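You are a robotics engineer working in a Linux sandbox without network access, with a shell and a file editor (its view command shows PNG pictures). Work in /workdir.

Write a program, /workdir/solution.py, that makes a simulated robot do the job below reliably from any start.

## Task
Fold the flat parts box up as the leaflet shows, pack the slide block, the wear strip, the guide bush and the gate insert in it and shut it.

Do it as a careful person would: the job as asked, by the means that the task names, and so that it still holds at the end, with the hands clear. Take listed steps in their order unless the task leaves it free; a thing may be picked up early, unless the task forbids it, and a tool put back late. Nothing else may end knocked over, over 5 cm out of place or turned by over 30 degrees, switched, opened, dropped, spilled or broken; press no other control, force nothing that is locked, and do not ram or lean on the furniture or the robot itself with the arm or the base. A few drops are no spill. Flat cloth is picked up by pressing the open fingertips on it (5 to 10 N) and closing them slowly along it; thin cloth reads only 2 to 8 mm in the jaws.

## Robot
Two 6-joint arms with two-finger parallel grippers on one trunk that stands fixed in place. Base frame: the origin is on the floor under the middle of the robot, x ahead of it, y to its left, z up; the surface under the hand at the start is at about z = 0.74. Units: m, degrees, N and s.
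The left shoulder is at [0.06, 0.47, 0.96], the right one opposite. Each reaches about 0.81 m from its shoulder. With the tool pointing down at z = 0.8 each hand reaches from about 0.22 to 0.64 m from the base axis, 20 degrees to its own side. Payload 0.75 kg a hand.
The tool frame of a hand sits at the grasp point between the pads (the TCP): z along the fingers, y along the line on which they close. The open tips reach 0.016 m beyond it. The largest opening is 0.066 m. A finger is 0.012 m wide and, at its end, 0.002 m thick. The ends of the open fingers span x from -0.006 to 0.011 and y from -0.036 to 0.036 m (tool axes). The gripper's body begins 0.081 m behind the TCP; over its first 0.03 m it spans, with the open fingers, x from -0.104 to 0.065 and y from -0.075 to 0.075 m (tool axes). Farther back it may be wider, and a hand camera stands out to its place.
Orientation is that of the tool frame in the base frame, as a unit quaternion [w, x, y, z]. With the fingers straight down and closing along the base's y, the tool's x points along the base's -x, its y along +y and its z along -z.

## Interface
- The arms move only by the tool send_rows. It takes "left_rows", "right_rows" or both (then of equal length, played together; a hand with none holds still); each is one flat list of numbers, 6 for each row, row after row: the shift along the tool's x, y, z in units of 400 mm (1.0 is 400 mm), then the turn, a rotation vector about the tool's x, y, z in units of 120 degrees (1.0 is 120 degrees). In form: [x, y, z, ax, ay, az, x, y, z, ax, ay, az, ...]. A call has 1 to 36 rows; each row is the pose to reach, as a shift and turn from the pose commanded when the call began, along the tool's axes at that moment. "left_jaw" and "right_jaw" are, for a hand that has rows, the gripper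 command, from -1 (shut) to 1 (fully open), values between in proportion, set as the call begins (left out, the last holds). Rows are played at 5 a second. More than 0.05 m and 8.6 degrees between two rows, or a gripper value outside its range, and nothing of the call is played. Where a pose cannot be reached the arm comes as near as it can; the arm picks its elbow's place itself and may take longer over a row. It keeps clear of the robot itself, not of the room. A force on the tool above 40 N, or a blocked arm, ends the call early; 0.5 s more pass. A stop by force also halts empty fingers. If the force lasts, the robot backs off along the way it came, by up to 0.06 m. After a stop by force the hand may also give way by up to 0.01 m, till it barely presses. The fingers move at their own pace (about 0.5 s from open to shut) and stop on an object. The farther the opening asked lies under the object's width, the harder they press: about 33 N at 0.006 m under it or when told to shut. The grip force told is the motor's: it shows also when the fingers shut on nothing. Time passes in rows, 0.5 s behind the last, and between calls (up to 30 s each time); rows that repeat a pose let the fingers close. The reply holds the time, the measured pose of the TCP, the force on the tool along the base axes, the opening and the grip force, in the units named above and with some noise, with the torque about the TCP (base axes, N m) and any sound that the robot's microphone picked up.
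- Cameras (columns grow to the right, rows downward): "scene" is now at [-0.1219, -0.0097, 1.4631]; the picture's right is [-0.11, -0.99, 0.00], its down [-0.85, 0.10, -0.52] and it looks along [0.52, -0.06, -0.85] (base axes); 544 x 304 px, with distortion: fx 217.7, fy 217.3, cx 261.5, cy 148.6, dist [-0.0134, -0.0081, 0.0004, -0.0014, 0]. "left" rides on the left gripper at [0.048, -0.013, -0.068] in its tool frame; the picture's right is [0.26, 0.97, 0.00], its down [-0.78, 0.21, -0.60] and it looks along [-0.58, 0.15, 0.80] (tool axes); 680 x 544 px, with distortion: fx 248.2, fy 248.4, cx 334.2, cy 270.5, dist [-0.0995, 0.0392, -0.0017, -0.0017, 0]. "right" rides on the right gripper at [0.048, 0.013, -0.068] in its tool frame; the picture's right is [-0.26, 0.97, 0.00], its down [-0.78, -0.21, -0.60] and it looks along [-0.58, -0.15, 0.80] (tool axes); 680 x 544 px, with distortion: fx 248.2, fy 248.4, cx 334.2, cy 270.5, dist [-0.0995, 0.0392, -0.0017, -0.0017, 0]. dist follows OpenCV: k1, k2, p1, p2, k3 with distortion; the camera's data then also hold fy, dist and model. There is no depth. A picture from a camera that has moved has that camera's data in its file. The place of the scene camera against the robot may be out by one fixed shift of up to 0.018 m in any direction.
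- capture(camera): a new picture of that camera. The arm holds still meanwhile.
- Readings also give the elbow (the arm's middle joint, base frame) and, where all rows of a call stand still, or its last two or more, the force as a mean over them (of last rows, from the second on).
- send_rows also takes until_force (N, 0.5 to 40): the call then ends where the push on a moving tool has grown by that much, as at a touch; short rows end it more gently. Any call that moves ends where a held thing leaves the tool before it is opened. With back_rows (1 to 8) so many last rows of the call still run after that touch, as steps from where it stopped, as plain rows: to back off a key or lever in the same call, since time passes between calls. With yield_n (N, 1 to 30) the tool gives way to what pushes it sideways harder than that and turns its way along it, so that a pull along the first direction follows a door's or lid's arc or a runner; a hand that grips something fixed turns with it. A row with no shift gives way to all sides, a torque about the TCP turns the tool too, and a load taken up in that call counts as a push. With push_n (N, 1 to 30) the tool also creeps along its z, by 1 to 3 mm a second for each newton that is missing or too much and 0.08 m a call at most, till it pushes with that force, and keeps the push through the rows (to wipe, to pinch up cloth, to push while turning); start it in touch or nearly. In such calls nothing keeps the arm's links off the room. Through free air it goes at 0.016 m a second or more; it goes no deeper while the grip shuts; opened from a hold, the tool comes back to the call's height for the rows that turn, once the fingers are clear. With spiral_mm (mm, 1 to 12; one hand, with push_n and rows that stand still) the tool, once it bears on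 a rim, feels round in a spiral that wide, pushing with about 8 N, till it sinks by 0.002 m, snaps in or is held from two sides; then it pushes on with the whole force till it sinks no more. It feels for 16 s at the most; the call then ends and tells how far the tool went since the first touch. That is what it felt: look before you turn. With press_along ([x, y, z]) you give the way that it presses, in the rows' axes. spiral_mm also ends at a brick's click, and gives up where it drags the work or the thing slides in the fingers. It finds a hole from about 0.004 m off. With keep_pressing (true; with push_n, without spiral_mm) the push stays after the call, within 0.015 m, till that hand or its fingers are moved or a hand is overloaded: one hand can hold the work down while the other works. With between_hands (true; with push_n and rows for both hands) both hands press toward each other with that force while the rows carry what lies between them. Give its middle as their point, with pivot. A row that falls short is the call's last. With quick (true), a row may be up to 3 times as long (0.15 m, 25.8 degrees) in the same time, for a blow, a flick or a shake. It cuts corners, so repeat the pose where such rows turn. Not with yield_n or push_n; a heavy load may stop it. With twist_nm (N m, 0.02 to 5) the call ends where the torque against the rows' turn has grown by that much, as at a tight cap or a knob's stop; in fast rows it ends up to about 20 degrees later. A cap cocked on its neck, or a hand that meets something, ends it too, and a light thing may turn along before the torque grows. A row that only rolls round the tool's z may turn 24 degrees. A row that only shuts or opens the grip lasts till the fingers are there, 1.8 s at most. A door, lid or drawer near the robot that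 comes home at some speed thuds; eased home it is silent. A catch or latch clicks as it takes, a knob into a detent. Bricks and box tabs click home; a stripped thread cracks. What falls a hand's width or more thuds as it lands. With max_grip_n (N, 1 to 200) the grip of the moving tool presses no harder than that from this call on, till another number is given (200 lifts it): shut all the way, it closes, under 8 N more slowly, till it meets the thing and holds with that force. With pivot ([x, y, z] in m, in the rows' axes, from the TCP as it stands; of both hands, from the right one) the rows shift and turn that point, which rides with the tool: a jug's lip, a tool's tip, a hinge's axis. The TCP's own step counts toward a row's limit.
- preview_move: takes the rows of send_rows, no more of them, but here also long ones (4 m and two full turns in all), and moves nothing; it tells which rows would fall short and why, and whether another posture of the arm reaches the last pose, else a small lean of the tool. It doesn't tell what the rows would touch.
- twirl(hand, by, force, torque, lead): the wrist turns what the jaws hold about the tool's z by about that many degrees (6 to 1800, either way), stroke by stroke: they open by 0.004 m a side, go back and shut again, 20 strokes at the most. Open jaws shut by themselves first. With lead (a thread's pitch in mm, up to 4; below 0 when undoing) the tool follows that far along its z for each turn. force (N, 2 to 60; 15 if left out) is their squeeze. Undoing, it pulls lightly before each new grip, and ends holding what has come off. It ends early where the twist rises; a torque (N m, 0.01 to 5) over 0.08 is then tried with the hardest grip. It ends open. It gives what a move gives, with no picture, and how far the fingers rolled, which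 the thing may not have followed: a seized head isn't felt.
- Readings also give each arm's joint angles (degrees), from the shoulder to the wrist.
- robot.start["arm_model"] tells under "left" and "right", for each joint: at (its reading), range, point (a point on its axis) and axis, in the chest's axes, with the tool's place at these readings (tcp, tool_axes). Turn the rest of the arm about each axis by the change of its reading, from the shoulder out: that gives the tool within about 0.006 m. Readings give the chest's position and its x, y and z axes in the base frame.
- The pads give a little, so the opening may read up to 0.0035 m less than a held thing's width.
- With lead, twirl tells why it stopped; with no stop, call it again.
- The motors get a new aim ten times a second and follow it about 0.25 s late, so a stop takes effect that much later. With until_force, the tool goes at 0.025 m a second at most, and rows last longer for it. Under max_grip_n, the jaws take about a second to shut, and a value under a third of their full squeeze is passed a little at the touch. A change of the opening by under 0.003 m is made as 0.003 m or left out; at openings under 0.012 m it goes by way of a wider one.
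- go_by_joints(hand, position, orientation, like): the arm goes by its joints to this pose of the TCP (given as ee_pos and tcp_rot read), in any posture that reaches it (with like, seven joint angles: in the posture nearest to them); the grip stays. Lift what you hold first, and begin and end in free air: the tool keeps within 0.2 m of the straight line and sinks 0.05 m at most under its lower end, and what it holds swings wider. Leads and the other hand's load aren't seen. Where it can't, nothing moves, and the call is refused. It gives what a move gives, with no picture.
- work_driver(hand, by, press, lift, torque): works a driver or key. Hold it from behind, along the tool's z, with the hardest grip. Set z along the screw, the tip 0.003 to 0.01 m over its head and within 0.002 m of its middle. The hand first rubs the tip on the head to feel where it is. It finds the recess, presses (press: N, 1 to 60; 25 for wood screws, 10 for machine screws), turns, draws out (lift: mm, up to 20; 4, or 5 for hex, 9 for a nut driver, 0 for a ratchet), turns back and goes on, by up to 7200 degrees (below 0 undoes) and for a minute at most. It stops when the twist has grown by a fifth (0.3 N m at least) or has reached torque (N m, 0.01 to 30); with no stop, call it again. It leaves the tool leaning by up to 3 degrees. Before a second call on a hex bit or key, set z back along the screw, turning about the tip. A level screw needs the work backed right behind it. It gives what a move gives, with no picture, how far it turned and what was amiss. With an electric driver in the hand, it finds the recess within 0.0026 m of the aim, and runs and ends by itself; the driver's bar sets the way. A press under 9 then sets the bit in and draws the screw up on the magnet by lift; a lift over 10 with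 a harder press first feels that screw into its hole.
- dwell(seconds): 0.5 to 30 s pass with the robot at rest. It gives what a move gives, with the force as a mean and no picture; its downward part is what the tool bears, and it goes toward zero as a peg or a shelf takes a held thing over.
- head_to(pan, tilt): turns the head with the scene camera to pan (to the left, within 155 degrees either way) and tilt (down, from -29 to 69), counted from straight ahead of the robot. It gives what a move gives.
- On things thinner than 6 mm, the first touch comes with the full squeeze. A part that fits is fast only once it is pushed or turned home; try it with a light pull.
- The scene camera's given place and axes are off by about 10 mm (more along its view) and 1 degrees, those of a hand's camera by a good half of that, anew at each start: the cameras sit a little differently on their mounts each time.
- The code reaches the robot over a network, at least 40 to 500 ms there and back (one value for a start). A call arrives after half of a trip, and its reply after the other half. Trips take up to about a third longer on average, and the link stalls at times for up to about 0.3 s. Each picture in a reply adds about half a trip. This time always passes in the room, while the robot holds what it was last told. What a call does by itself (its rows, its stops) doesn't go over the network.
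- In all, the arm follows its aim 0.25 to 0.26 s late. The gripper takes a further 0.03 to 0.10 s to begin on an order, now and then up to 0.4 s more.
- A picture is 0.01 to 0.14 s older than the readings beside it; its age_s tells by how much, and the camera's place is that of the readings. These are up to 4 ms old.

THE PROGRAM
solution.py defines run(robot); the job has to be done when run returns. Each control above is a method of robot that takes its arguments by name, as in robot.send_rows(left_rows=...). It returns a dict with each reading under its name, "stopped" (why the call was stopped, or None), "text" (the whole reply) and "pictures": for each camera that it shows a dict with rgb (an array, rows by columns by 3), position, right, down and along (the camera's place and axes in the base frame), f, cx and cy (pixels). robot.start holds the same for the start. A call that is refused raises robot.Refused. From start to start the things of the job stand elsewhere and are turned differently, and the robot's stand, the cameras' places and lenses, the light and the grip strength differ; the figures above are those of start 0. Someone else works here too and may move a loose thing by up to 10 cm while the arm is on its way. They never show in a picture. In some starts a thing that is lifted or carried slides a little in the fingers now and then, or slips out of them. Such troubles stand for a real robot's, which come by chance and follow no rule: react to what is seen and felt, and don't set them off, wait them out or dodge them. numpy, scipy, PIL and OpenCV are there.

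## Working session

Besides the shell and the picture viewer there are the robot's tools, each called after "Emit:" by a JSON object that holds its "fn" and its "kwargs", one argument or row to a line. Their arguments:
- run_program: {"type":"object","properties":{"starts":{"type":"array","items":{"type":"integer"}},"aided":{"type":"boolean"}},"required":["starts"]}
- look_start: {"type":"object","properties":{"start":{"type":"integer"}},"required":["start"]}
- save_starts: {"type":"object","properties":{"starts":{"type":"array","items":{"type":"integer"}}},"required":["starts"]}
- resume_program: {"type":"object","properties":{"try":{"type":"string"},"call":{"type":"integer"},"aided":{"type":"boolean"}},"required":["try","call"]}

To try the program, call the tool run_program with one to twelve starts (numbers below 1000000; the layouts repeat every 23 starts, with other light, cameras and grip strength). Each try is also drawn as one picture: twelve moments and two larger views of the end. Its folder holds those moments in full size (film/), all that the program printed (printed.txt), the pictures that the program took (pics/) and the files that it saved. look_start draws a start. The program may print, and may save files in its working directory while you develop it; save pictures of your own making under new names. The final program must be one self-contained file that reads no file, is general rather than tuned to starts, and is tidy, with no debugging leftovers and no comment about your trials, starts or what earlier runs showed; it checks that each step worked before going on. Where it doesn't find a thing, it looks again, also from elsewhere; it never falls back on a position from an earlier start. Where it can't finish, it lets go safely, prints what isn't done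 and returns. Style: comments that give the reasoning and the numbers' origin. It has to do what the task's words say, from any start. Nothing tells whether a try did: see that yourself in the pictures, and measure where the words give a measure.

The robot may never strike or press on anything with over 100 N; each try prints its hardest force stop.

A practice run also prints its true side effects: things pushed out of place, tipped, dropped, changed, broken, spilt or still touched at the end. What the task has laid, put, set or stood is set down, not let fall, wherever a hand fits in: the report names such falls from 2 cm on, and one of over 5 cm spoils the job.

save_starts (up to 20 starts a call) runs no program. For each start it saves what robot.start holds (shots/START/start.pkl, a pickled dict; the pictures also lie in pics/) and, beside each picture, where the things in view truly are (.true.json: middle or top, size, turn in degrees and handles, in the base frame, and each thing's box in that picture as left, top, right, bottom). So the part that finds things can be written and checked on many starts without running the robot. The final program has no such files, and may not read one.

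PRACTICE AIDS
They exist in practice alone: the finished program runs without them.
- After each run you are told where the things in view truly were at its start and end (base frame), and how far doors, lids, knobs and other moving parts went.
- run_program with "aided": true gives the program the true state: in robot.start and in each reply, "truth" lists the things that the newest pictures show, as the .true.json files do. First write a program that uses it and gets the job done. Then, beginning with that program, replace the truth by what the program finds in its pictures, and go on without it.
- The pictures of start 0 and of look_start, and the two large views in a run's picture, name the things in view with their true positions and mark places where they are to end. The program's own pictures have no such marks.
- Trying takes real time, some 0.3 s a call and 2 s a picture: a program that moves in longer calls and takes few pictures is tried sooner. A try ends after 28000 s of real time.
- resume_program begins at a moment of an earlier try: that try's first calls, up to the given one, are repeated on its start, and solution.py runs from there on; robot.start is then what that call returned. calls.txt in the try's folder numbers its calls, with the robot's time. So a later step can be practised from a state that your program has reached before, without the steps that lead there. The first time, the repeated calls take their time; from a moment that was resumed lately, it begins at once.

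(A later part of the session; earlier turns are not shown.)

Emit:
{"fn": "run_program", "kwargs": {
  "starts": [54,57,62,56,59,51,47,50,53,55,61,66],
  "aided": true
}}

```text
start 54: the program ran to its end; ended at 1734 s after 1177 calls; force stops 2, the hardest at 40 N; side effects: none; picture: runs/079_start54/film.png
truly, at the start (base frame, m): flat parts box middle [0.445, -0.307, 0.741], turned -167.0 degrees; slide block middle [0.335, 0.089, 0.761], turned 17.0 degrees; flat parts box inside top [0.446, -0.308, 0.743], turned -167.0 degrees; wear strip middle [0.448, 0.032, 0.76], turned 17.0 degrees; guide bush middle [0.423, 0.115, 0.761], turned 17.0 degrees; gate insert middle [0.36, 0.006, 0.76], turned 17.0 degrees; grey kit board middle [0.393, 0.052, 0.746], turned 17.0 degrees; flat parts box front wall middle [0.423, -0.213, 0.741], turned to -0.0 degrees (shut 90.0, open 0.0); flat parts box wall top middle [0.417, -0.186, 0.741], turned to -0.0 degrees (shut 90.0, open 0.0); flat parts box right front ear middle [0.31, -0.238, 0.741], turned to -0.0 degrees (shut 90.0, open 0.0); flat parts box right side middle [0.332, -0.333, 0.741], turned to 0.0 degrees (shut 90.0, open 0.0); flat parts box inner wall middle [0.411, -0.159, 0.741], turned to -0.0 degrees (shut 90.0, open 0.0); flat parts box back wall middle [0.467, -0.401, 0.741], turned to -0.0 degrees (shut 90.0, open 0.0); flat parts box left front ear middle [0.536, -0.186, 0.741], turned to -0.0 degrees (shut 90.0, open 0.0); flat parts box left side middle [0.558, -0.28, 0.741], turned to 0.0 degrees (shut 90.0, open 0.0); flat parts box right back ear middle [0.354, -0.426, 0.741], turned to 0.0 degrees (shut 90.0, open 0.0)
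truly, at the end (base frame, m): flat parts box middle [0.342, -0.151, 0.741], turned -164.0 degrees; slide block middle [0.385, -0.163, 0.752], turned -73.0 degrees; flat parts box inside top [0.343, -0.153, 0.743], turned -164.0 degrees; wear strip middle [0.317, -0.179, 0.751], turned -73.0 degrees; guide bush middle [0.372, -0.121, 0.752], turned 93.0 degrees; gate insert middle [0.303, -0.135, 0.751], turned 17.0 degrees; flat parts box right back ear middle [0.3, -0.235, 0.766], turned to 89.6 degrees (shut 90.0, open 0.0); flat parts box back wall middle [0.363, -0.221, 0.766], turned to 87.5 degrees (shut 90.0, open 0.0); flat parts box lid middle [0.344, -0.158, 0.79], turned to 92.9 degrees (shut 90.0, open 0.0); flat parts box right lid wing middle [0.261, -0.18, 0.772], turned to 93.1 degrees (shut 90.0, open 0.0); flat parts box right side middle [0.254, -0.177, 0.766], turned to 89.3 degrees (shut 90.0, open 0.0); flat parts box wall top middle [0.323, -0.086, 0.791], turned to 80.9 degrees (shut 90.0, open 0.0); flat parts box left side middle [0.43, -0.126, 0.766], turned to 89.3 degrees (shut 90.0, open 0.0); flat parts box right front ear middle [0.263, -0.103, 0.766], turned to 89.6 degrees (shut 90.0, open 0.0); flat parts box lid flap middle [0.325, -0.094, 0.769], turned to 86.7 degrees (shut 90.0, open 0.0); grey kit board middle [0.392, 0.054, 0.746], turned 17.0 degrees
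truly, parts that move: flat parts box front wall turns from 90 (shut) to 0 (open) degrees: -0 at the start, -0.6 to 90.7 on the way, 89.5 at the end; flat parts box wall top turns from 90 (shut) to 0 (open) degrees: -0 at the start, -0 to 83.2 on the way, 80.9 at the end; flat parts box right front ear turns from 90 (shut) to 0 (open) degrees: -0 at the start, -21.9 to 150.1 on the way, 89.6 at the end; flat parts box right side turns from 90 (shut) to 0 (open) degrees: 0 at the start, 0 to 147.5 on the way, 89.3 at the end; flat parts box inner wall turns from 90 (shut) to 0 (open) degrees: -0 at the start, -0 to 139.4 on the way, 98.2 at the end; flat parts box back wall turns from 90 (shut) to 0 (open) degrees: -0 at the start, -1.6 to 90.5 on the way, 87.5 at the end; flat parts box left front ear turns from 90 (shut) to 0 (open) degrees: -0 at the start, -19.6 to 155.7 on the way, 89.6 at the end; flat parts box left side turns from 90 (shut) to 0 (open) degrees: 0 at the start, 0 to 146.5 on the way, 89.3 at the end
pressing again: stopped in row 5 (right hand): the force on the tool passed its limit at 40 N (the readings are from after the stop); the commanded pose is now the measured one
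pressing again: stopped in row 4 (right hand): the force on the tool passed its limit at 40 N (the readings are from after the stop); the commanded pose is now the measured one

start 57: the program ran to its end; ended at 1544 s after 1064 calls; force stops 3, the hardest at 43 N; side effects: none; picture: runs/079_start57/film.png
truly, at the start (base frame, m): flat parts box middle [0.382, -0.136, 0.741], turned -107.0 degrees; slide block middle [0.448, 0.199, 0.761], turned 10.0 degrees; flat parts box inside top [0.383, -0.137, 0.743], turned -107.0 degrees; wear strip middle [0.553, 0.129, 0.76], turned 10.0 degrees; guide bush middle [0.538, 0.215, 0.761], turned 10.0 degrees; gate insert middle [0.462, 0.114, 0.76], turned 10.0 degrees; flat parts box front wall middle [0.289, -0.109, 0.741], turned to -0.0 degrees (shut 90.0, open 0.0); flat parts box wall top middle [0.263, -0.101, 0.741], turned to -0.0 degrees (shut 90.0, open 0.0); flat parts box inner wall middle [0.236, -0.093, 0.741], turned to -0.0 degrees (shut 90.0, open 0.0); flat parts box left front ear middle [0.321, 0.003, 0.741], turned to -0.0 degrees (shut 90.0, open 0.0); flat parts box left side middle [0.415, -0.025, 0.741], turned to 0.0 degrees (shut 90.0, open 0.0); flat parts box right front ear middle [0.255, -0.219, 0.741], turned to -0.0 degrees (shut 90.0, open 0.0); flat parts box right side middle [0.348, -0.248, 0.741], turned to 0.0 degrees (shut 90.0, open 0.0); flat parts box back wall middle [0.474, -0.164, 0.741], turned to -0.0 degrees (shut 90.0, open 0.0); grey kit board middle [0.501, 0.156, 0.746], turned 10.0 degrees; flat parts box left back ear middle [0.506, -0.053, 0.741], turned to 0.0 degrees (shut 90.0, open 0.0)
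truly, at the end (base frame, m): flat parts box middle [0.329, -0.152, 0.741], turned -159.0 degrees; slide block middle [0.37, -0.162, 0.752], turned 113.0 degrees; flat parts box inside top [0.329, -0.154, 0.743], turned -159.0 degrees; wear strip middle [0.307, -0.19, 0.751], turned -69.0 degrees; guide bush middle [0.353, -0.119, 0.752], turned 31.0 degrees; gate insert middle [0.288, -0.144, 0.751], turned 22.0 degrees; flat parts box right back ear middle [0.294, -0.239, 0.766], turned to 89.6 degrees (shut 90.0, open 0.0); flat parts box back wall middle [0.355, -0.22, 0.766], turned to 87.4 degrees (shut 90.0, open 0.0); flat parts box right lid wing middle [0.249, -0.188, 0.772], turned to 89.3 degrees (shut 90.0, open 0.0); flat parts box lid middle [0.331, -0.159, 0.79], turned to 92.8 degrees (shut 90.0, open 0.0); flat parts box right side middle [0.243, -0.186, 0.766], turned to 89.3 degrees (shut 90.0, open 0.0); flat parts box left back ear middle [0.413, -0.193, 0.766], turned to 89.6 degrees (shut 90.0, open 0.0); grey kit board middle [0.501, 0.156, 0.746], turned 10.0 degrees; flat parts box left lid wing middle [0.41, -0.125, 0.772], turned to 93.1 degrees (shut 90.0, open 0.0); flat parts box wall top middle [0.304, -0.088, 0.791], turned to 82.1 degrees (shut 90.0, open 0.0); flat parts box right front ear middle [0.245, -0.111, 0.766], turned to 89.6 degrees (shut 90.0, open 0.0)
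truly, parts that move: flat parts box front wall turns from 90 (shut) to 0 (open) degrees: -0 at the start, -0.6 to 90.7 on the way, 89.5 at the end; flat parts box wall top turns from 90 (shut) to 0 (open) degrees: -0 at the start, -0.6 to 84.1 on the way, 82.1 at the end; flat parts box inner wall turns from 90 (shut) to 0 (open) degrees: -0 at the start, -0.4 to 141.2 on the way, 97 at the end; flat parts box left front ear turns from 90 (shut) to 0 (open) degrees: -0 at the start, -44.3 to 159.8 on the way, 89.6 at the end; flat parts box left side turns from 90 (shut) to 0 (open) degrees: 0 at the start, 0 to 150.7 on the way, 89.3 at the end; flat parts box right front ear turns from 90 (shut) to 0 (open) degrees: -0 at the start, -19.4 to 158.3 on the way, 89.6 at the end; flat parts box right side turns from 90 (shut) to 0 (open) degrees: 0 at the start, 0 to 145.8 on the way, 89.3 at the end; flat parts box back wall turns from 90 (shut) to 0 (open) degrees: -0 at the start, -1.3 to 90.5 on the way, 87.4 at the end
mishap: stopped in row 2 (right hand): the force on the tool passed its limit at 40 N (the readings are from after the stop); the commanded pose is now the measured one
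mishap: stopped in row 1 (right hand): the force on the tool passed its limit at 43 N (the readings are from after the stop); the commanded pose is now the measured one
mishap: stopped in row 3 (right hand): the force on the tool passed its limit at 40 N (the readings are from after the stop); the commanded pose is now the measured one

start 62: the program ran to its end; ended at 1592 s after 907 calls; force stops 0; side effects: none; picture: runs/079_start62/film.png
truly, at the start (base frame, m): flat parts box middle [0.489, -0.228, 0.741], turned 142.0 degrees; slide block middle [0.517, 0.027, 0.761], turned 160.0 degrees; flat parts box inside top [0.488, -0.23, 0.743], turned 142.0 degrees; wear strip middle [0.46, 0.14, 0.76], turned 160.0 degrees; guide bush middle [0.431, 0.058, 0.761], turned 160.0 degrees; gate insert middle [0.547, 0.109, 0.76], turned 160.0 degrees; grey kit board middle [0.492, 0.091, 0.746], turned 160.0 degrees; flat parts box right back ear middle [0.338, -0.233, 0.741], turned to 0.0 degrees (shut 90.0, open 0.0); flat parts box right side middle [0.397, -0.157, 0.741], turned to 0.0 degrees (shut 90.0, open 0.0); flat parts box right lid wing middle [0.289, -0.314, 0.741], turned to 0.0 degrees (shut 90.0, open 0.0); flat parts box back wall middle [0.43, -0.305, 0.741], turned to -0.0 degrees (shut 90.0, open 0.0); flat parts box lid middle [0.374, -0.376, 0.741], turned to 0.0 degrees (shut 90.0, open 0.0); flat parts box right front ear middle [0.457, -0.08, 0.741], turned to -0.0 degrees (shut 90.0, open 0.0); flat parts box front wall middle [0.548, -0.152, 0.741], turned to -0.0 degrees (shut 90.0, open 0.0); flat parts box lid flap middle [0.321, -0.445, 0.741], turned to 0.0 degrees (shut 90.0, open 0.0); flat parts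 box wall top middle [0.565, -0.13, 0.741], turned to -0.0 degrees (shut 90.0, open 0.0)
truly, at the end (base frame, m): flat parts box middle [0.338, -0.153, 0.741], turned -160.0 degrees; slide block middle [0.381, -0.163, 0.752], turned 20.0 degrees; flat parts box inside top [0.338, -0.154, 0.743], turned -160.0 degrees; wear strip middle [0.314, -0.188, 0.751], turned 110.0 degrees; guide bush middle [0.363, -0.117, 0.752], turned 61.0 degrees; gate insert middle [0.298, -0.142, 0.751], turned 109.0 degrees; flat parts box right back ear middle [0.3, -0.239, 0.766], turned to 89.6 degrees (shut 90.0, open 0.0); flat parts box back wall middle [0.362, -0.221, 0.766], turned to 87.4 degrees (shut 90.0, open 0.0); flat parts box right lid wing middle [0.257, -0.186, 0.772], turned to 89.9 degrees (shut 90.0, open 0.0); flat parts box lid middle [0.34, -0.16, 0.79], turned to 92.6 degrees (shut 90.0, open 0.0); flat parts box right side middle [0.251, -0.184, 0.766], turned to 89.2 degrees (shut 90.0, open 0.0); flat parts box left back ear middle [0.421, -0.195, 0.766], turned to 89.6 degrees (shut 90.0, open 0.0); flat parts box left lid wing middle [0.419, -0.128, 0.772], turned to 94.6 degrees (shut 90.0, open 0.0); flat parts box wall top middle [0.314, -0.088, 0.791], turned to 79.9 degrees (shut 90.0, open 0.0); flat parts box right front ear middle [0.256, -0.11, 0.766], turned to 89.6 degrees (shut 90.0, open 0.0); flat parts box left side middle [0.424, -0.122, 0.766], turned to 89.2 degrees (shut 90.0, open 0.0)
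truly, parts that move: flat parts box right back ear turns from 90 (shut) to 0 (open) degrees: 0 at the start, -28.8 to 157.3 on the way, 89.6 at the end; flat parts box right side turns from 90 (shut) to 0 (open) degrees: 0 at the start, 0 to 149.6 on the way, 89.2 at the end; flat parts box right lid wing turns from 90 (shut) to 0 (open) degrees: 0 at the start, -0.1 to 163 on the way, 89.9 at the end; flat parts box back wall turns from 90 (shut) to 0 (open) degrees: -0 at the start, -2.6 to 90.5 on the way, 87.4 at the end; flat parts box lid turns from 90 (shut) to 0 (open) degrees: 0 at the start, -0.5 to 92.6 on the way, 92.6 at the end; flat parts box right front ear turns from 90 (shut) to 0 (open) degrees: -0 at the start, -28.6 to 156.8 on the way, 89.6 at the end; flat parts box front wall turns from 90 (shut) to 0 (open) degrees: -0 at the start, -1.9 to 90.7 on the way, 89.5 at the end; flat parts box lid flap turns from 90 (shut) to 0 (open) degrees: 0 at the start, 0 to 112.4 on the way, 87.1 at the end

start 56: the program ran to its end; ended at 1529 s after 1091 calls; force stops 3, the hardest at 54 N; side effects: none; picture: runs/079_start56/film.png
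truly, at the start (base frame, m): flat parts box middle [0.304, -0.189, 0.741], turned -120.0 degrees; slide block middle [0.443, 0.188, 0.761], turned -20.0 degrees; flat parts box inside top [0.305, -0.189, 0.743], turned -120.0 degrees; wear strip middle [0.498, 0.074, 0.76], turned -20.0 degrees; guide bush middle [0.529, 0.155, 0.761], turned -20.0 degrees; gate insert middle [0.412, 0.106, 0.76], turned -20.0 degrees; grey kit board middle [0.467, 0.123, 0.746], turned -20.0 degrees; flat parts box back wall middle [0.387, -0.237, 0.741], turned to -0.0 degrees (shut 90.0, open 0.0); flat parts box left front ear middle [0.278, -0.039, 0.741], turned to -0.0 degrees (shut 90.0, open 0.0); flat parts box left back ear middle [0.445, -0.136, 0.741], turned to 0.0 degrees (shut 90.0, open 0.0); flat parts box left side middle [0.362, -0.088, 0.741], turned to 0.0 degrees (shut 90.0, open 0.0); flat parts box lid middle [0.466, -0.282, 0.741], turned to -0.0 degrees (shut 90.0, open 0.0); flat parts box right back ear middle [0.328, -0.337, 0.741], turned to 0.0 degrees (shut 90.0, open 0.0); flat parts box right side middle [0.246, -0.289, 0.741], turned to 0.0 degrees (shut 90.0, open 0.0); flat parts box front wall middle [0.22, -0.14, 0.741], turned to -0.0 degrees (shut 90.0, open 0.0); flat parts box left lid wing middle [0.521, -0.193, 0.741], turned to 0.0 degrees (shut 90.0, open 0.0)
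truly, at the end (base frame, m): flat parts box middle [0.334, -0.154, 0.741], turned -160.0 degrees; slide block middle [0.374, -0.165, 0.752], turned 20.0 degrees; flat parts box inside top [0.334, -0.156, 0.743], turned -160.0 degrees; wear strip middle [0.306, -0.186, 0.751], turned -70.0 degrees; guide bush middle [0.358, -0.117, 0.752], turned 29.0 degrees; gate insert middle [0.293, -0.143, 0.751], turned 17.0 degrees; flat parts box right back ear middle [0.296, -0.24, 0.766], turned to 89.6 degrees (shut 90.0, open 0.0); flat parts box back wall middle [0.358, -0.223, 0.766], turned to 87.4 degrees (shut 90.0, open 0.0); flat parts box right lid wing middle [0.253, -0.187, 0.771], turned to 88.6 degrees (shut 90.0, open 0.0); flat parts box lid middle [0.336, -0.161, 0.79], turned to 93.2 degrees (shut 90.0, open 0.0); flat parts box right side middle [0.247, -0.185, 0.766], turned to 89.3 degrees (shut 90.0, open 0.0); flat parts box left back ear middle [0.417, -0.197, 0.766], turned to 89.4 degrees (shut 90.0, open 0.0); grey kit board middle [0.467, 0.122, 0.746], turned -21.0 degrees; flat parts box left lid wing middle [0.418, -0.129, 0.771], turned to 87.8 degrees (shut 90.0, open 0.0); flat parts box wall top middle [0.311, -0.089, 0.791], turned to 79.2 degrees (shut 90.0, open 0.0); flat parts box right front ear middle [0.252, -0.111, 0.766], turned to 89.6 degrees (shut 90.0, open 0.0)
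truly, parts that move: flat parts box back wall turns from 90 (shut) to 0 (open) degrees: -0 at the start, -1.4 to 90.5 on the way, 87.4 at the end; flat parts box left front ear turns from 90 (shut) to 0 (open) degrees: -0 at the start, -19.1 to 160 on the way, 89.6 at the end; flat parts box left back ear turns from 90 (shut) to 0 (open) degrees: 0 at the start, -19.2 to 156.8 on the way, 89.4 at the end; flat parts box left side turns from 90 (shut) to 0 (open) degrees: 0 at the start, 0 to 146.4 on the way, 89.3 at the end; flat parts box lid turns from 90 (shut) to 0 (open) degrees: -0 at the start, -0.5 to 93.2 on the way, 93.2 at the end; flat parts box right back ear turns from 90 (shut) to 0 (open) degrees: 0 at the start, -27 to 159.7 on the way, 89.6 at the end; flat parts box right side turns from 90 (shut) to 0 (open) degrees: 0 at the start, -0.1 to 148.8 on the way, 89.3 at the end; flat parts box front wall turns from 90 (shut) to 0 (open) degrees: -0 at the start, -0.8 to 90.7 on the way, 89.5 at the end
mishap: stopped in row 3 (right hand): the force on the tool passed its limit at 40 N (the readings are from after the stop); the commanded pose is now the measured one
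mishap: stopped in row 1 (right hand): the force on the tool passed its limit at 45 N (the readings are from after the stop); the commanded pose is now the measured one
mishap: stopped in row 4 (right hand): the force on the tool passed its limit at 54 N (the readings are from after the stop); the commanded pose is now the measured one

start 59: the program ran to its end; ended at 1287 s after 914 calls; force stops 0; side effects: none; picture: runs/079_start59/film.png
truly, at the start (base frame, m): flat parts box middle [0.348, -0.2, 0.741], turned -130.0 degrees; slide block middle [0.484, 0.074, 0.761], turned -133.0 degrees; flat parts box inside top [0.349, -0.201, 0.743], turned -130.0 degrees; wear strip middle [0.357, 0.067, 0.76], turned -133.0 degrees; guide bush middle [0.421, 0.007, 0.761], turned -133.0 degrees; gate insert middle [0.42, 0.134, 0.76], turned -133.0 degrees; grey kit board middle [0.415, 0.077, 0.746], turned -133.0 degrees; flat parts box back wall middle [0.422, -0.261, 0.741], turned to -0.0 degrees (shut 90.0, open 0.0); flat parts box front wall middle [0.274, -0.138, 0.741], turned to -0.0 degrees (shut 90.0, open 0.0); flat parts box left side middle [0.423, -0.111, 0.741], turned to 0.0 degrees (shut 90.0, open 0.0); flat parts box right side middle [0.273, -0.289, 0.741], turned to 0.0 degrees (shut 90.0, open 0.0); flat parts box wall top middle [0.253, -0.12, 0.741], turned to -0.0 degrees (shut 90.0, open 0.0); flat parts box left back ear middle [0.496, -0.172, 0.741], turned to 0.0 degrees (shut 90.0, open 0.0); flat parts box right back ear middle [0.347, -0.35, 0.741], turned to 0.0 degrees (shut 90.0, open 0.0); flat parts box left front ear middle [0.348, -0.048, 0.741], turned to -0.0 degrees (shut 90.0, open 0.0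); flat parts box inner wall middle [0.232, -0.102, 0.741], turned to 0.0 degrees (shut 90.0, open 0.0)
truly, at the end (base frame, m): flat parts box middle [0.333, -0.15, 0.741], turned -160.0 degrees; slide block middle [0.374, -0.158, 0.752], turned 109.0 degrees; flat parts box inside top [0.334, -0.151, 0.743], turned -160.0 degrees; wear strip middle [0.31, -0.182, 0.751], turned 109.0 degrees; guide bush middle [0.357, -0.113, 0.752], turned 156.0 degrees; gate insert middle [0.293, -0.137, 0.751], turned -69.0 degrees; flat parts box right back ear middle [0.296, -0.236, 0.766], turned to 89.6 degrees (shut 90.0, open 0.0); flat parts box back wall middle [0.358, -0.218, 0.766], turned to 87.4 degrees (shut 90.0, open 0.0); flat parts box right lid wing middle [0.252, -0.183, 0.772], turned to 88.4 degrees (shut 90.0, open 0.0); flat parts box lid middle [0.336, -0.156, 0.79], turned to 92.8 degrees (shut 90.0, open 0.0); flat parts box right side middle [0.247, -0.18, 0.766], turned to 89.2 degrees (shut 90.0, open 0.0); flat parts box left back ear middle [0.417, -0.193, 0.766], turned to 89.6 degrees (shut 90.0, open 0.0); grey kit board middle [0.415, 0.077, 0.746], turned -133.0 degrees; flat parts box left lid wing middle [0.416, -0.125, 0.772], turned to 92.0 degrees (shut 90.0, open 0.0); flat parts box wall top middle [0.311, -0.085, 0.791], turned to 82.3 degrees (shut 90.0, open 0.0); flat parts box right front ear middle [0.252, -0.106, 0.766], turned to 89.6 degrees (shut 90.0, open 0.0)
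truly, parts that move: flat parts box back wall turns from 90 (shut) to 0 (open) degrees: -0 at the start, -1.4 to 90.5 on the way, 87.4 at the end; flat parts box front wall turns from 90 (shut) to 0 (open) degrees: -0 at the start, -1.1 to 90.7 on the way, 89.5 at the end; flat parts box left side turns from 90 (shut) to 0 (open) degrees: 0 at the start, 0 to 147.4 on the way, 89.2 at the end; flat parts box right side turns from 90 (shut) to 0 (open) degrees: 0 at the start, 0 to 147.5 on the way, 89.2 at the end; flat parts box wall top turns from 90 (shut) to 0 (open) degrees: -0 at the start, -0 to 84.1 on the way, 82.3 at the end; flat parts box left back ear turns from 90 (shut) to 0 (open) degrees: 0 at the start, -22.7 to 160.9 on the way, 89.6 at the end; flat parts box right back ear turns from 90 (shut) to 0 (open) degrees: 0 at the start, -21.9 to 157.6 on the way, 89.6 at the end; flat parts box left front ear turns from 90 (shut) to 0 (open) degrees: -0 at the start, -22.5 to 160.4 on the way, 89.6 at the end

start 51: the program ran to its end; ended at 1535 s after 923 calls; force stops 0; side effects: none; picture: runs/079_start51/film.png
truly, at the start (base frame, m): flat parts box middle [0.422, -0.258, 0.741], turned -113.0 degrees; slide block middle [0.325, 0.043, 0.761], turned 69.0 degrees; flat parts box inside top [0.424, -0.258, 0.743], turned -113.0 degrees; wear strip middle [0.439, 0.098, 0.76], turned 69.0 degrees; guide bush middle [0.357, 0.129, 0.761], turned 69.0 degrees; gate insert middle [0.406, 0.012, 0.76], turned 69.0 degrees; flat parts box front wall middle [0.334, -0.221, 0.741], turned to -0.0 degrees (shut 90.0, open 0.0); flat parts box wall top middle [0.308, -0.21, 0.741], turned to -0.0 degrees (shut 90.0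, open 0.0); flat parts box left front ear middle [0.377, -0.113, 0.741], turned to -0.0 degrees (shut 90.0, open 0.0); flat parts box inner wall middle [0.283, -0.199, 0.741], turned to 0.0 degrees (shut 90.0, open 0.0); flat parts box left side middle [0.467, -0.15, 0.741], turned to 0.0 degrees (shut 90.0, open 0.0); grey kit board middle [0.389, 0.067, 0.746], turned 69.0 degrees; flat parts box right front ear middle [0.288, -0.327, 0.741], turned to -0.0 degrees (shut 90.0, open 0.0); flat parts box right side middle [0.378, -0.365, 0.741], turned to 0.0 degrees (shut 90.0, open 0.0); flat parts box back wall middle [0.511, -0.295, 0.741], turned to -0.0 degrees (shut 90.0, open 0.0); flat parts box left back ear middle [0.556, -0.187, 0.741], turned to 0.0 degrees (shut 90.0, open 0.0)
truly, at the end (base frame, m): flat parts box middle [0.336, -0.154, 0.741], turned -159.0 degrees; slide block middle [0.376, -0.165, 0.752], turned -68.0 degrees; flat parts box inside top [0.337, -0.156, 0.743], turned -159.0 degrees; wear strip middle [0.313, -0.185, 0.751], turned -68.0 degrees; guide bush middle [0.36, -0.118, 0.752], turned 150.0 degrees; gate insert middle [0.295, -0.143, 0.751], turned 110.0 degrees; flat parts box right back ear middle [0.301, -0.241, 0.765], turned to 89.5 degrees (shut 90.0, open 0.0); flat parts box back wall middle [0.362, -0.222, 0.766], turned to 87.4 degrees (shut 90.0, open 0.0); flat parts box right lid wing middle [0.256, -0.189, 0.771], turned to 89.5 degrees (shut 90.0, open 0.0); flat parts box lid middle [0.339, -0.161, 0.79], turned to 93.3 degrees (shut 90.0, open 0.0); flat parts box right side middle [0.251, -0.186, 0.766], turned to 91.5 degrees (shut 90.0, open 0.0); flat parts box left back ear middle [0.42, -0.196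, 0.765], turned to 89.5 degrees (shut 90.0, open 0.0); grey kit board middle [0.389, 0.067, 0.746], turned 69.0 degrees; flat parts box left lid wing middle [0.419, -0.128, 0.771], turned to 89.5 degrees (shut 90.0, open 0.0); flat parts box wall top middle [0.312, -0.09, 0.791], turned to 78.9 degrees (shut 90.0, open 0.0); flat parts box right front ear middle [0.254, -0.112, 0.765], turned to 89.6 degrees (shut 90.0, open 0.0)
truly, parts that move: flat parts box front wall turns from 90 (shut) to 0 (open) degrees: -0 at the start, -0.8 to 90.7 on the way, 89.5 at the end; flat parts box wall top turns from 90 (shut) to 0 (open) degrees: -0 at the start, -0.2 to 81.1 on the way, 78.9 at the end; flat parts box left front ear turns from 90 (shut) to 0 (open) degrees: -0 at the start, -24.3 to 156.8 on the way, 89.6 at the end; flat parts box inner wall turns from 90 (shut) to 0 (open) degrees: 0 at the start, -0.3 to 141.3 on the way, 100.1 at the end; flat parts box left side turns from 90 (shut) to 0 (open) degrees: 0 at the start, 0 to 147.8 on the way, 91.5 at the end; flat parts box right front ear turns from 90 (shut) to 0 (open) degrees: -0 at the start, -27.7 to 157.9 on the way, 89.6 at the end; flat parts box right side turns from 90 (shut) to 0 (open) degrees: 0 at the start, 0 to 149.3 on the way, 91.5 at the end; flat parts box back wall turns from 90 (shut) to 0 (open) degrees: -0 at the start, -1.4 to 90.5 on the way, 87.4 at the end
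mishap: the gate insert is not in the jaws
mishap: the lid has come down on a wall

start 47: the program ran to its end; ended at 2054 s after 1182 calls; force stops 3, the hardest at 44 N; side effects: none; picture: runs/079_start47/film.png
truly, at the start (base frame, m): flat parts box middle [0.305, -0.108, 0.741], turned -106.0 degrees; slide block middle [0.407, 0.195, 0.761], turned -115.0 degrees; flat parts box inside top [0.306, -0.109, 0.743], turned -106.0 degrees; wear strip middle [0.289, 0.149, 0.76], turned -115.0 degrees; guide bush middle [0.367, 0.112, 0.761], turned -115.0 degrees; gate insert middle [0.328, 0.232, 0.76], turned -115.0 degrees; grey kit board middle [0.34, 0.177, 0.746], turned -115.0 degrees; flat parts box left side middle [0.338, 0.003, 0.741], turned to 0.0 degrees (shut 90.0, open 0.0); flat parts box front wall middle [0.212, -0.081, 0.741], turned to -0.0 degrees (shut 90.0, open 0.0); flat parts box left front ear middle [0.244, 0.03, 0.741], turned to -0.0 degrees (shut 90.0, open 0.0); flat parts box wall top middle [0.186, -0.073, 0.741], turned to -0.0 degrees (shut 90.0, open 0.0); flat parts box inner wall middle [0.159, -0.065, 0.741], turned to -0.0 degrees (shut 90.0, open 0.0); flat parts box back wall middle [0.397, -0.136, 0.741], turned to -0.0 degrees (shut 90.0, open 0.0); flat parts box left back ear middle [0.429, -0.024, 0.741], turned to 0.0 degrees (shut 90.0, open 0.0); flat parts box right side middle [0.272, -0.22, 0.741], turned to 0.0 degrees (shut 90.0, open 0.0); flat parts box right front ear middle [0.178, -0.192, 0.741], turned to -0.0 degrees (shut 90.0, open 0.0)
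truly, at the end (base frame, m): flat parts box middle [0.334, -0.148, 0.741], turned -161.0 degrees; slide block middle [0.377, -0.16, 0.752], turned -70.0 degrees; flat parts box inside top [0.335, -0.15, 0.743], turned -161.0 degrees; wear strip middle [0.31, -0.183, 0.751], turned 110.0 degrees; guide bush middle [0.357, -0.112, 0.752], turned 114.0 degrees; gate insert middle [0.293, -0.14, 0.751], turned -70.0 degrees; flat parts box right back ear middle [0.296, -0.234, 0.766], turned to 89.8 degrees (shut 90.0, open 0.0); grey kit board middle [0.34, 0.177, 0.746], turned -115.0 degrees; flat parts box back wall middle [0.358, -0.217, 0.766], turned to 87.6 degrees (shut 90.0, open 0.0); flat parts box right lid wing middle [0.255, -0.181, 0.769], turned to 95.8 degrees (shut 90.0, open 0.0); flat parts box lid middle [0.337, -0.155, 0.787], turned to 95.2 degrees (shut 90.0, open 0.0); flat parts box right side middle [0.248, -0.178, 0.766], turned to 89.7 degrees (shut 90.0, open 0.0); flat parts box left back ear middle [0.417, -0.192, 0.766], turned to 89.8 degrees (shut 90.0, open 0.0); blue t-shirt middle [0.543, -0.621, 0.786], its own corners (two of the hem, then the upper outer ends) [[0.586, -0.523, 0.742], [0.567, -0.555, 0.741], [0.503, -0.524, 0.771], [0.517, -0.525, 0.744]], the middle of its top edge [0.522, -0.68, 0.819], 12% lying open; flat parts box left lid wing middle [0.416, -0.125, 0.769], turned to 95.6 degrees (shut 90.0, open 0.0); flat parts box wall top middle [0.312, -0.084, 0.791], turned to 77.6 degrees (shut 90.0, open 0.0)
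truly, parts that move: flat parts box left side turns from 90 (shut) to 0 (open) degrees: 0 at the start, 0 to 148.5 on the way, 89.7 at the end; flat parts box front wall turns from 90 (shut) to 0 (open) degrees: -0 at the start, -0.9 to 90.7 on the way, 89.6 at the end; flat parts box left front ear turns from 90 (shut) to 0 (open) degrees: -0 at the start, -25.5 to 158.1 on the way, 89.6 at the end; flat parts box wall top turns from 90 (shut) to 0 (open) degrees: -0 at the start, -0 to 80.4 on the way, 77.6 at the end; flat parts box inner wall turns from 90 (shut) to 0 (open) degrees: -0 at the start, -0.4 to 138 on the way, 101.4 at the end; flat parts box back wall turns from 90 (shut) to 0 (open) degrees: -0 at the start, -1.4 to 90.5 on the way, 87.6 at the end; flat parts box left back ear turns from 90 (shut) to 0 (open) degrees: 0 at the start, -25.7 to 158.9 on the way, 89.8 at the end; flat parts box right side turns from 90 (shut) to 0 (open) degrees: 0 at the start, 0 to 147.2 on the way, 89.7 at the end
mishap: stopped in row 6 (right hand): the force on the tool passed its limit at 40 N (the readings are from after the stop); the commanded pose is now the measured one
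mishap: stopped in row 7 (right hand): the held thing left the tool; the commanded pose is now the measured one
mishap: stopped in row 7 (right hand): the force on the tool passed its limit at 40 N (the readings are from after the stop); the commanded pose is now the measured one
mishap: stopped in row 3 (right hand): the force on the tool passed its limit at 44 N (the readings are from after the stop); the commanded pose is now the measured one

start 50: the program ran to its end; ended at 1373 s after 935 calls; force stops 0; side effects: none; picture: runs/079_start50/film.png
truly, at the start (base frame, m): flat parts box middle [0.297, -0.091, 0.741], turned -109.0 degrees; slide block middle [0.428, 0.096, 0.761], turned 103.0 degrees; flat parts box inside top [0.299, -0.092, 0.743], turned -109.0 degrees; wear strip middle [0.492, 0.206, 0.76], turned 103.0 degrees; guide bush middle [0.407, 0.185, 0.761], turned 103.0 degrees; gate insert middle [0.513, 0.116, 0.76], turned 103.0 degrees; flat parts box back wall middle [0.388, -0.122, 0.741], turned to -0.0 degrees (shut 90.0, open 0.0); flat parts box right side middle [0.26, -0.201, 0.741], turned to 0.0 degrees (shut 90.0, open 0.0); flat parts box right back ear middle [0.35, -0.232, 0.741], turned to 0.0 degrees (shut 90.0, open 0.0); flat parts box left side middle [0.334, 0.019, 0.741], turned to 0.0 degrees (shut 90.0, open 0.0); flat parts box left back ear middle [0.425, -0.012, 0.741], turned to 0.0 degrees (shut 90.0, open 0.0); flat parts box front wall middle [0.206, -0.061, 0.741], turned to -0.0 degrees (shut 90.0, open 0.0); flat parts box lid middle [0.474, -0.152, 0.741], turned to -0.0 degrees (shut 90.0, open 0.0); flat parts box wall top middle [0.179, -0.052, 0.741], turned to -0.0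 degrees (shut 90.0, open 0.0); flat parts box right lid wing middle [0.443, -0.252, 0.741], turned to 0.0 degrees (shut 90.0, open 0.0); flat parts box right front ear middle [0.167, -0.17, 0.741], turned to -0.0 degrees (shut 90.0, open 0.0)
truly, at the end (base frame, m): flat parts box middle [0.336, -0.155, 0.741], turned -160.0 degrees; slide block middle [0.377, -0.167, 0.752], turned 109.0 degrees; flat parts box inside top [0.336, -0.156, 0.743], turned -160.0 degrees; wear strip middle [0.312, -0.192, 0.751], turned 109.0 degrees; guide bush middle [0.36, -0.121, 0.752], turned -147.0 degrees; gate insert middle [0.295, -0.146, 0.751], turned 111.0 degrees; flat parts box right back ear middle [0.298, -0.241, 0.766], turned to 89.6 degrees (shut 90.0, open 0.0); flat parts box back wall middle [0.36, -0.223, 0.766], turned to 87.4 degrees (shut 90.0, open 0.0); flat parts box lid middle [0.338, -0.161, 0.79], turned to 92.6 degrees (shut 90.0, open 0.0); flat parts box right lid wing middle [0.256, -0.187, 0.772], turned to 92.4 degrees (shut 90.0, open 0.0); flat parts box right side middle [0.249, -0.185, 0.766], turned to 89.2 degrees (shut 90.0, open 0.0); flat parts box left back ear middle [0.419, -0.198, 0.766], turned to 89.6 degrees (shut 90.0, open 0.0); grey kit board middle [0.469, 0.152, 0.746], turned 103.0 degrees; blue t-shirt middle [0.544, -0.621, 0.786], its own corners (two of the hem, then the upper outer ends) [[0.586, -0.523, 0.742], [0.568, -0.555, 0.741], [0.504, -0.524, 0.771], [0.518, -0.525, 0.744]], the middle of its top edge [0.522, -0.68, 0.819], 12% lying open; flat parts box left lid wing middle [0.419, -0.129, 0.772], turned to 88.9 degrees (shut 90.0, open 0.0); flat parts box wall top middle [0.313, -0.09, 0.791], turned to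 79.4 degrees (shut 90.0, open 0.0)
truly, parts that move: flat parts box back wall turns from 90 (shut) to 0 (open) degrees: -0 at the start, -1.4 to 90.5 on the way, 87.4 at the end; flat parts box right side turns from 90 (shut) to 0 (open) degrees: 0 at the start, 0 to 146.8 on the way, 89.2 at the end; flat parts box right back ear turns from 90 (shut) to 0 (open) degrees: 0 at the start, -20.4 to 159.2 on the way, 89.6 at the end; flat parts box left side turns from 90 (shut) to 0 (open) degrees: 0 at the start, 0 to 147.7 on the way, 89.2 at the end; flat parts box left back ear turns from 90 (shut) to 0 (open) degrees: 0 at the start, -24.3 to 159.2 on the way, 89.6 at the end; flat parts box front wall turns from 90 (shut) to 0 (open) degrees: -0 at the start, -1.1 to 90.7 on the way, 89.5 at the end; flat parts box lid turns from 90 (shut) to 0 (open) degrees: -0 at the start, -1 to 92.6 on the way, 92.6 at the end; flat parts box wall top turns from 90 (shut) to 0 (open) degrees: -0 at the start, -0 to 81.2 on the way, 79.4 at the end

start 53: the program ran to its end; ended at 1492 s after 1091 calls; force stops 2, the hardest at 56 N; side effects: none; picture: runs/079_start53/film.png
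truly, at the start (base frame, m): flat parts box middle [0.357, -0.249, 0.741], turned 162.0 degrees; slide block middle [0.431, 0.041, 0.761], turned 107.0 degrees; flat parts box inside top [0.357, -0.25, 0.743], turned 162.0 degrees; wear strip middle [0.486, 0.154, 0.76], turned 107.0 degrees; guide bush middle [0.403, 0.128, 0.761], turned 107.0 degrees; gate insert middle [0.514, 0.066, 0.76], turned 107.0 degrees; flat parts box right front ear middle [0.278, -0.12, 0.741], turned to -0.0 degrees (shut 90.0, open 0.0); flat parts box front wall middle [0.388, -0.158, 0.741], turned to -0.0 degrees (shut 90.0, open 0.0); flat parts box wall top middle [0.397, -0.131, 0.741], turned to -0.0 degrees (shut 90.0, open 0.0); flat parts box inner wall middle [0.405, -0.105, 0.741], turned to -0.0 degrees (shut 90.0, open 0.0); flat parts box right side middle [0.247, -0.212, 0.741], turned to 0.0 degrees (shut 90.0, open 0.0); flat parts box left front ear middle [0.498, -0.193, 0.741], turned to -0.0 degrees (shut 90.0, open 0.0); flat parts box right back ear middle [0.217, -0.303, 0.741], turned to 0.0 degrees (shut 90.0, open 0.0); grey kit board middle [0.467, 0.099, 0.746], turned 107.0 degrees; flat parts box back wall middle [0.327, -0.34, 0.741], turned to -0.0 degrees (shut 90.0, open 0.0); flat parts box left side middle [0.467, -0.286, 0.741], turned to 0.0 degrees (shut 90.0, open 0.0)
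truly, at the end (base frame, m): flat parts box middle [0.338, -0.146, 0.741], turned -161.0 degrees; slide block middle [0.38, -0.156, 0.752], turned 109.0 degrees; flat parts box inside top [0.338, -0.147, 0.743], turned -161.0 degrees; wear strip middle [0.313, -0.178, 0.751], turned 109.0 degrees; guide bush middle [0.364, -0.109, 0.752], turned -174.0 degrees; gate insert middle [0.297, -0.134, 0.751], turned 107.0 degrees; flat parts box right back ear middle [0.298, -0.231, 0.766], turned to 89.6 degrees (shut 90.0, open 0.0); flat parts box back wall middle [0.361, -0.215, 0.766], turned to 87.4 degrees (shut 90.0, open 0.0); flat parts box right lid wing middle [0.257, -0.177, 0.772], turned to 90.9 degrees (shut 90.0, open 0.0); flat parts box lid middle [0.34, -0.152, 0.79], turned to 92.6 degrees (shut 90.0, open 0.0); flat parts box right side middle [0.251, -0.175, 0.766], turned to 89.2 degrees (shut 90.0, open 0.0); flat parts box left back ear middle [0.42, -0.19, 0.766], turned to 89.6 degrees (shut 90.0, open 0.0); grey kit board middle [0.467, 0.099, 0.746], turned 107.0 degrees; flat parts box left lid wing middle [0.421, -0.122, 0.772], turned to 90.7 degrees (shut 90.0, open 0.0); flat parts box wall top middle [0.316, -0.081, 0.791], turned to 79.1 degrees (shut 90.0, open 0.0); flat parts box left side middle [0.425, -0.116, 0.766], turned to 89.2 degrees (shut 90.0, open 0.0)
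truly, parts that move: flat parts box right front ear turns from 90 (shut) to 0 (open) degrees: -0 at the start, -19.7 to 156.1 on the way, 89.6 at the end; flat parts box front wall turns from 90 (shut) to 0 (open) degrees: -0 at the start, -0.6 to 90.7 on the way, 89.5 at the end; flat parts box wall top turns from 90 (shut) to 0 (open) degrees: -0 at the start, -0 to 81 on the way, 79.1 at the end; flat parts box inner wall turns from 90 (shut) to 0 (open) degrees: -0 at the start, -0.4 to 138.5 on the way, 99.9 at the end; flat parts box right side turns from 90 (shut) to 0 (open) degrees: 0 at the start, 0 to 146.6 on the way, 89.2 at the end; flat parts box left front ear turns from 90 (shut) to 0 (open) degrees: -0 at the start, -21.6 to 158.2 on the way, 89.6 at the end; flat parts box right back ear turns from 90 (shut) to 0 (open) degrees: 0 at the start, -19.8 to 158.4 on the way, 89.6 at the end; flat parts box back wall turns from 90 (shut) to 0 (open) degrees: -0 at the start, -1.2 to 90.5 on the way, 87.4 at the end
mishap: stopped in row 4 (right hand): the force on the tool passed its limit at 56 N (the readings are from after the stop); the commanded pose is now the measured one
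mishap: stopped in row 4 (right hand): the force on the tool passed its limit at 51 N (the readings are from after the stop); the commanded pose is now the measured one

start 55: the program ran to its end; ended at 977 s after 662 calls; force stops 4, the hardest at 61 N; side effects: none; picture: runs/079_start55/film.png
truly, at the start (base frame, m): flat parts box middle [0.322, -0.237, 0.741], turned -104.0 degrees; slide block middle [0.408, 0.134, 0.761], turned 5.0 degrees; flat parts box inside top [0.324, -0.237, 0.743], turned -104.0 degrees; wear strip middle [0.507, 0.056, 0.76], turned 5.0 degrees; guide bush middle [0.499, 0.143, 0.761], turned 5.0 degrees; gate insert middle [0.416, 0.047, 0.76], turned 5.0 degrees; flat parts box left side middle [0.351, -0.124, 0.741], turned to 0.0 degrees (shut 90.0, open 0.0); flat parts box left front ear middle [0.256, -0.1, 0.741], turned to -0.0 degrees (shut 90.0, open 0.0); flat parts box front wall middle [0.229, -0.213, 0.741], turned to -0.0 degrees (shut 90.0, open 0.0); flat parts box wall top middle [0.202, -0.206, 0.741], turned to -0.0 degrees (shut 90.0, open 0.0); flat parts box left back ear middle [0.444, -0.148, 0.741], turned to 0.0 degrees (shut 90.0, open 0.0); flat parts box back wall middle [0.415, -0.261, 0.741], turned to -0.0 degrees (shut 90.0, open 0.0); flat parts box inner wall middle [0.175, -0.199, 0.741], turned to -0.0 degrees (shut 90.0, open 0.0); flat parts box right side middle [0.293, -0.349, 0.741], turned to 0.0 degrees (shut 90.0, open 0.0); flat parts box right front ear middle [0.199, -0.325, 0.741], turned to -0.0 degrees (shut 90.0, open 0.0); flat parts box left lid wing middle [0.533, -0.182, 0.741], turned to 0.0 degrees (shut 90.0, open 0.0)
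truly, at the end (base frame, m): flat parts box middle [0.376, -0.162, 0.741], turned -81.0 degrees; slide block middle [0.407, 0.135, 0.761], turned 6.0 degrees; flat parts box inside top [0.378, -0.161, 0.743], turned -81.0 degrees; wear strip middle [0.507, 0.058, 0.76], turned 6.0 degrees; guide bush middle [0.499, 0.144, 0.761], turned 6.0 degrees; gate insert middle [0.416, 0.048, 0.76], turned 6.0 degrees; flat parts box right front ear middle [0.316, -0.237, 0.769], turned to 84.4 degrees (shut 90.0, open 0.0); flat parts box right side middle [0.391, -0.255, 0.766], turned to 83.3 degrees (shut 90.0, open 0.0); flat parts box inner wall middle [0.298, -0.174, 0.795], turned to 75.2 degrees (shut 90.0, open 0.0); flat parts box wall top middle [0.276, -0.178, 0.784], turned to 34.4 degrees (shut 90.0, open 0.0); flat parts box right back ear middle [0.457, -0.217, 0.769], turned to 83.2 degrees (shut 90.0, open 0.0); flat parts box front wall middle [0.291, -0.175, 0.761], turned to 52.2 degrees (shut 90.0, open 0.0); flat parts box left front ear middle [0.296, -0.108, 0.769], turned to 85.5 degrees (shut 90.0, open 0.0); grey kit board middle [0.457, 0.088, 0.746], turned 6.0 degrees; flat parts box back wall middle [0.471, -0.146, 0.741], turned to -0.0 degrees (shut 90.0, open 0.0); flat parts box right lid wing middle [0.581, -0.235, 0.742], turned to 0.3 degrees (shut 90.0, open 0.0)
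truly, parts that move: flat parts box left side turns from 90 (shut) to 0 (open) degrees: 0 at the start, 0 to 147.2 on the way, 83.8 at the end; flat parts box left front ear turns from 90 (shut) to 0 (open) degrees: -0 at the start, -22.4 to 160.7 on the way, 85.5 at the end; flat parts box front wall turns from 90 (shut) to 0 (open) degrees: -0 at the start, -1.4 to 90.7 on the way, 52.2 at the end; flat parts box wall top turns from 90 (shut) to 0 (open) degrees: -0 at the start, -0 to 63.4 on the way, 34.4 at the end; flat parts box left back ear turns from 90 (shut) to 0 (open) degrees: 0 at the start, -22.5 to 160.6 on the way, 85.8 at the end; flat parts box back wall turns from 90 (shut) to 0 (open) degrees: -0 at the start, -1.2 to 1.8 on the way, -0 at the end; flat parts box inner wall turns from 90 (shut) to 0 (open) degrees: -0 at the start, -0.2 to 140.8 on the way, 75.2 at the end; flat parts box right side turns from 90 (shut) to 0 (open) degrees: 0 at the start, 0 to 147.3 on the way, 83.3 at the end
mishap: stopped in row 3 (right hand): the force on the tool passed its limit at 40 N (the readings are from after the stop); the commanded pose is now the measured one
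mishap: stopped in row 3 (right hand): the force on the tool passed its limit at 47 N (the readings are from after the stop); the commanded pose is now the measured one
mishap: stopped in row 3 (right hand): the force on the tool passed its limit at 55 N (the readings are from after the stop); the commanded pose is now the measured one
mishap: stopped in row 4 (right hand): the force on the tool passed its limit at 61 N (the readings are from after the stop); the commanded pose is now the measured one
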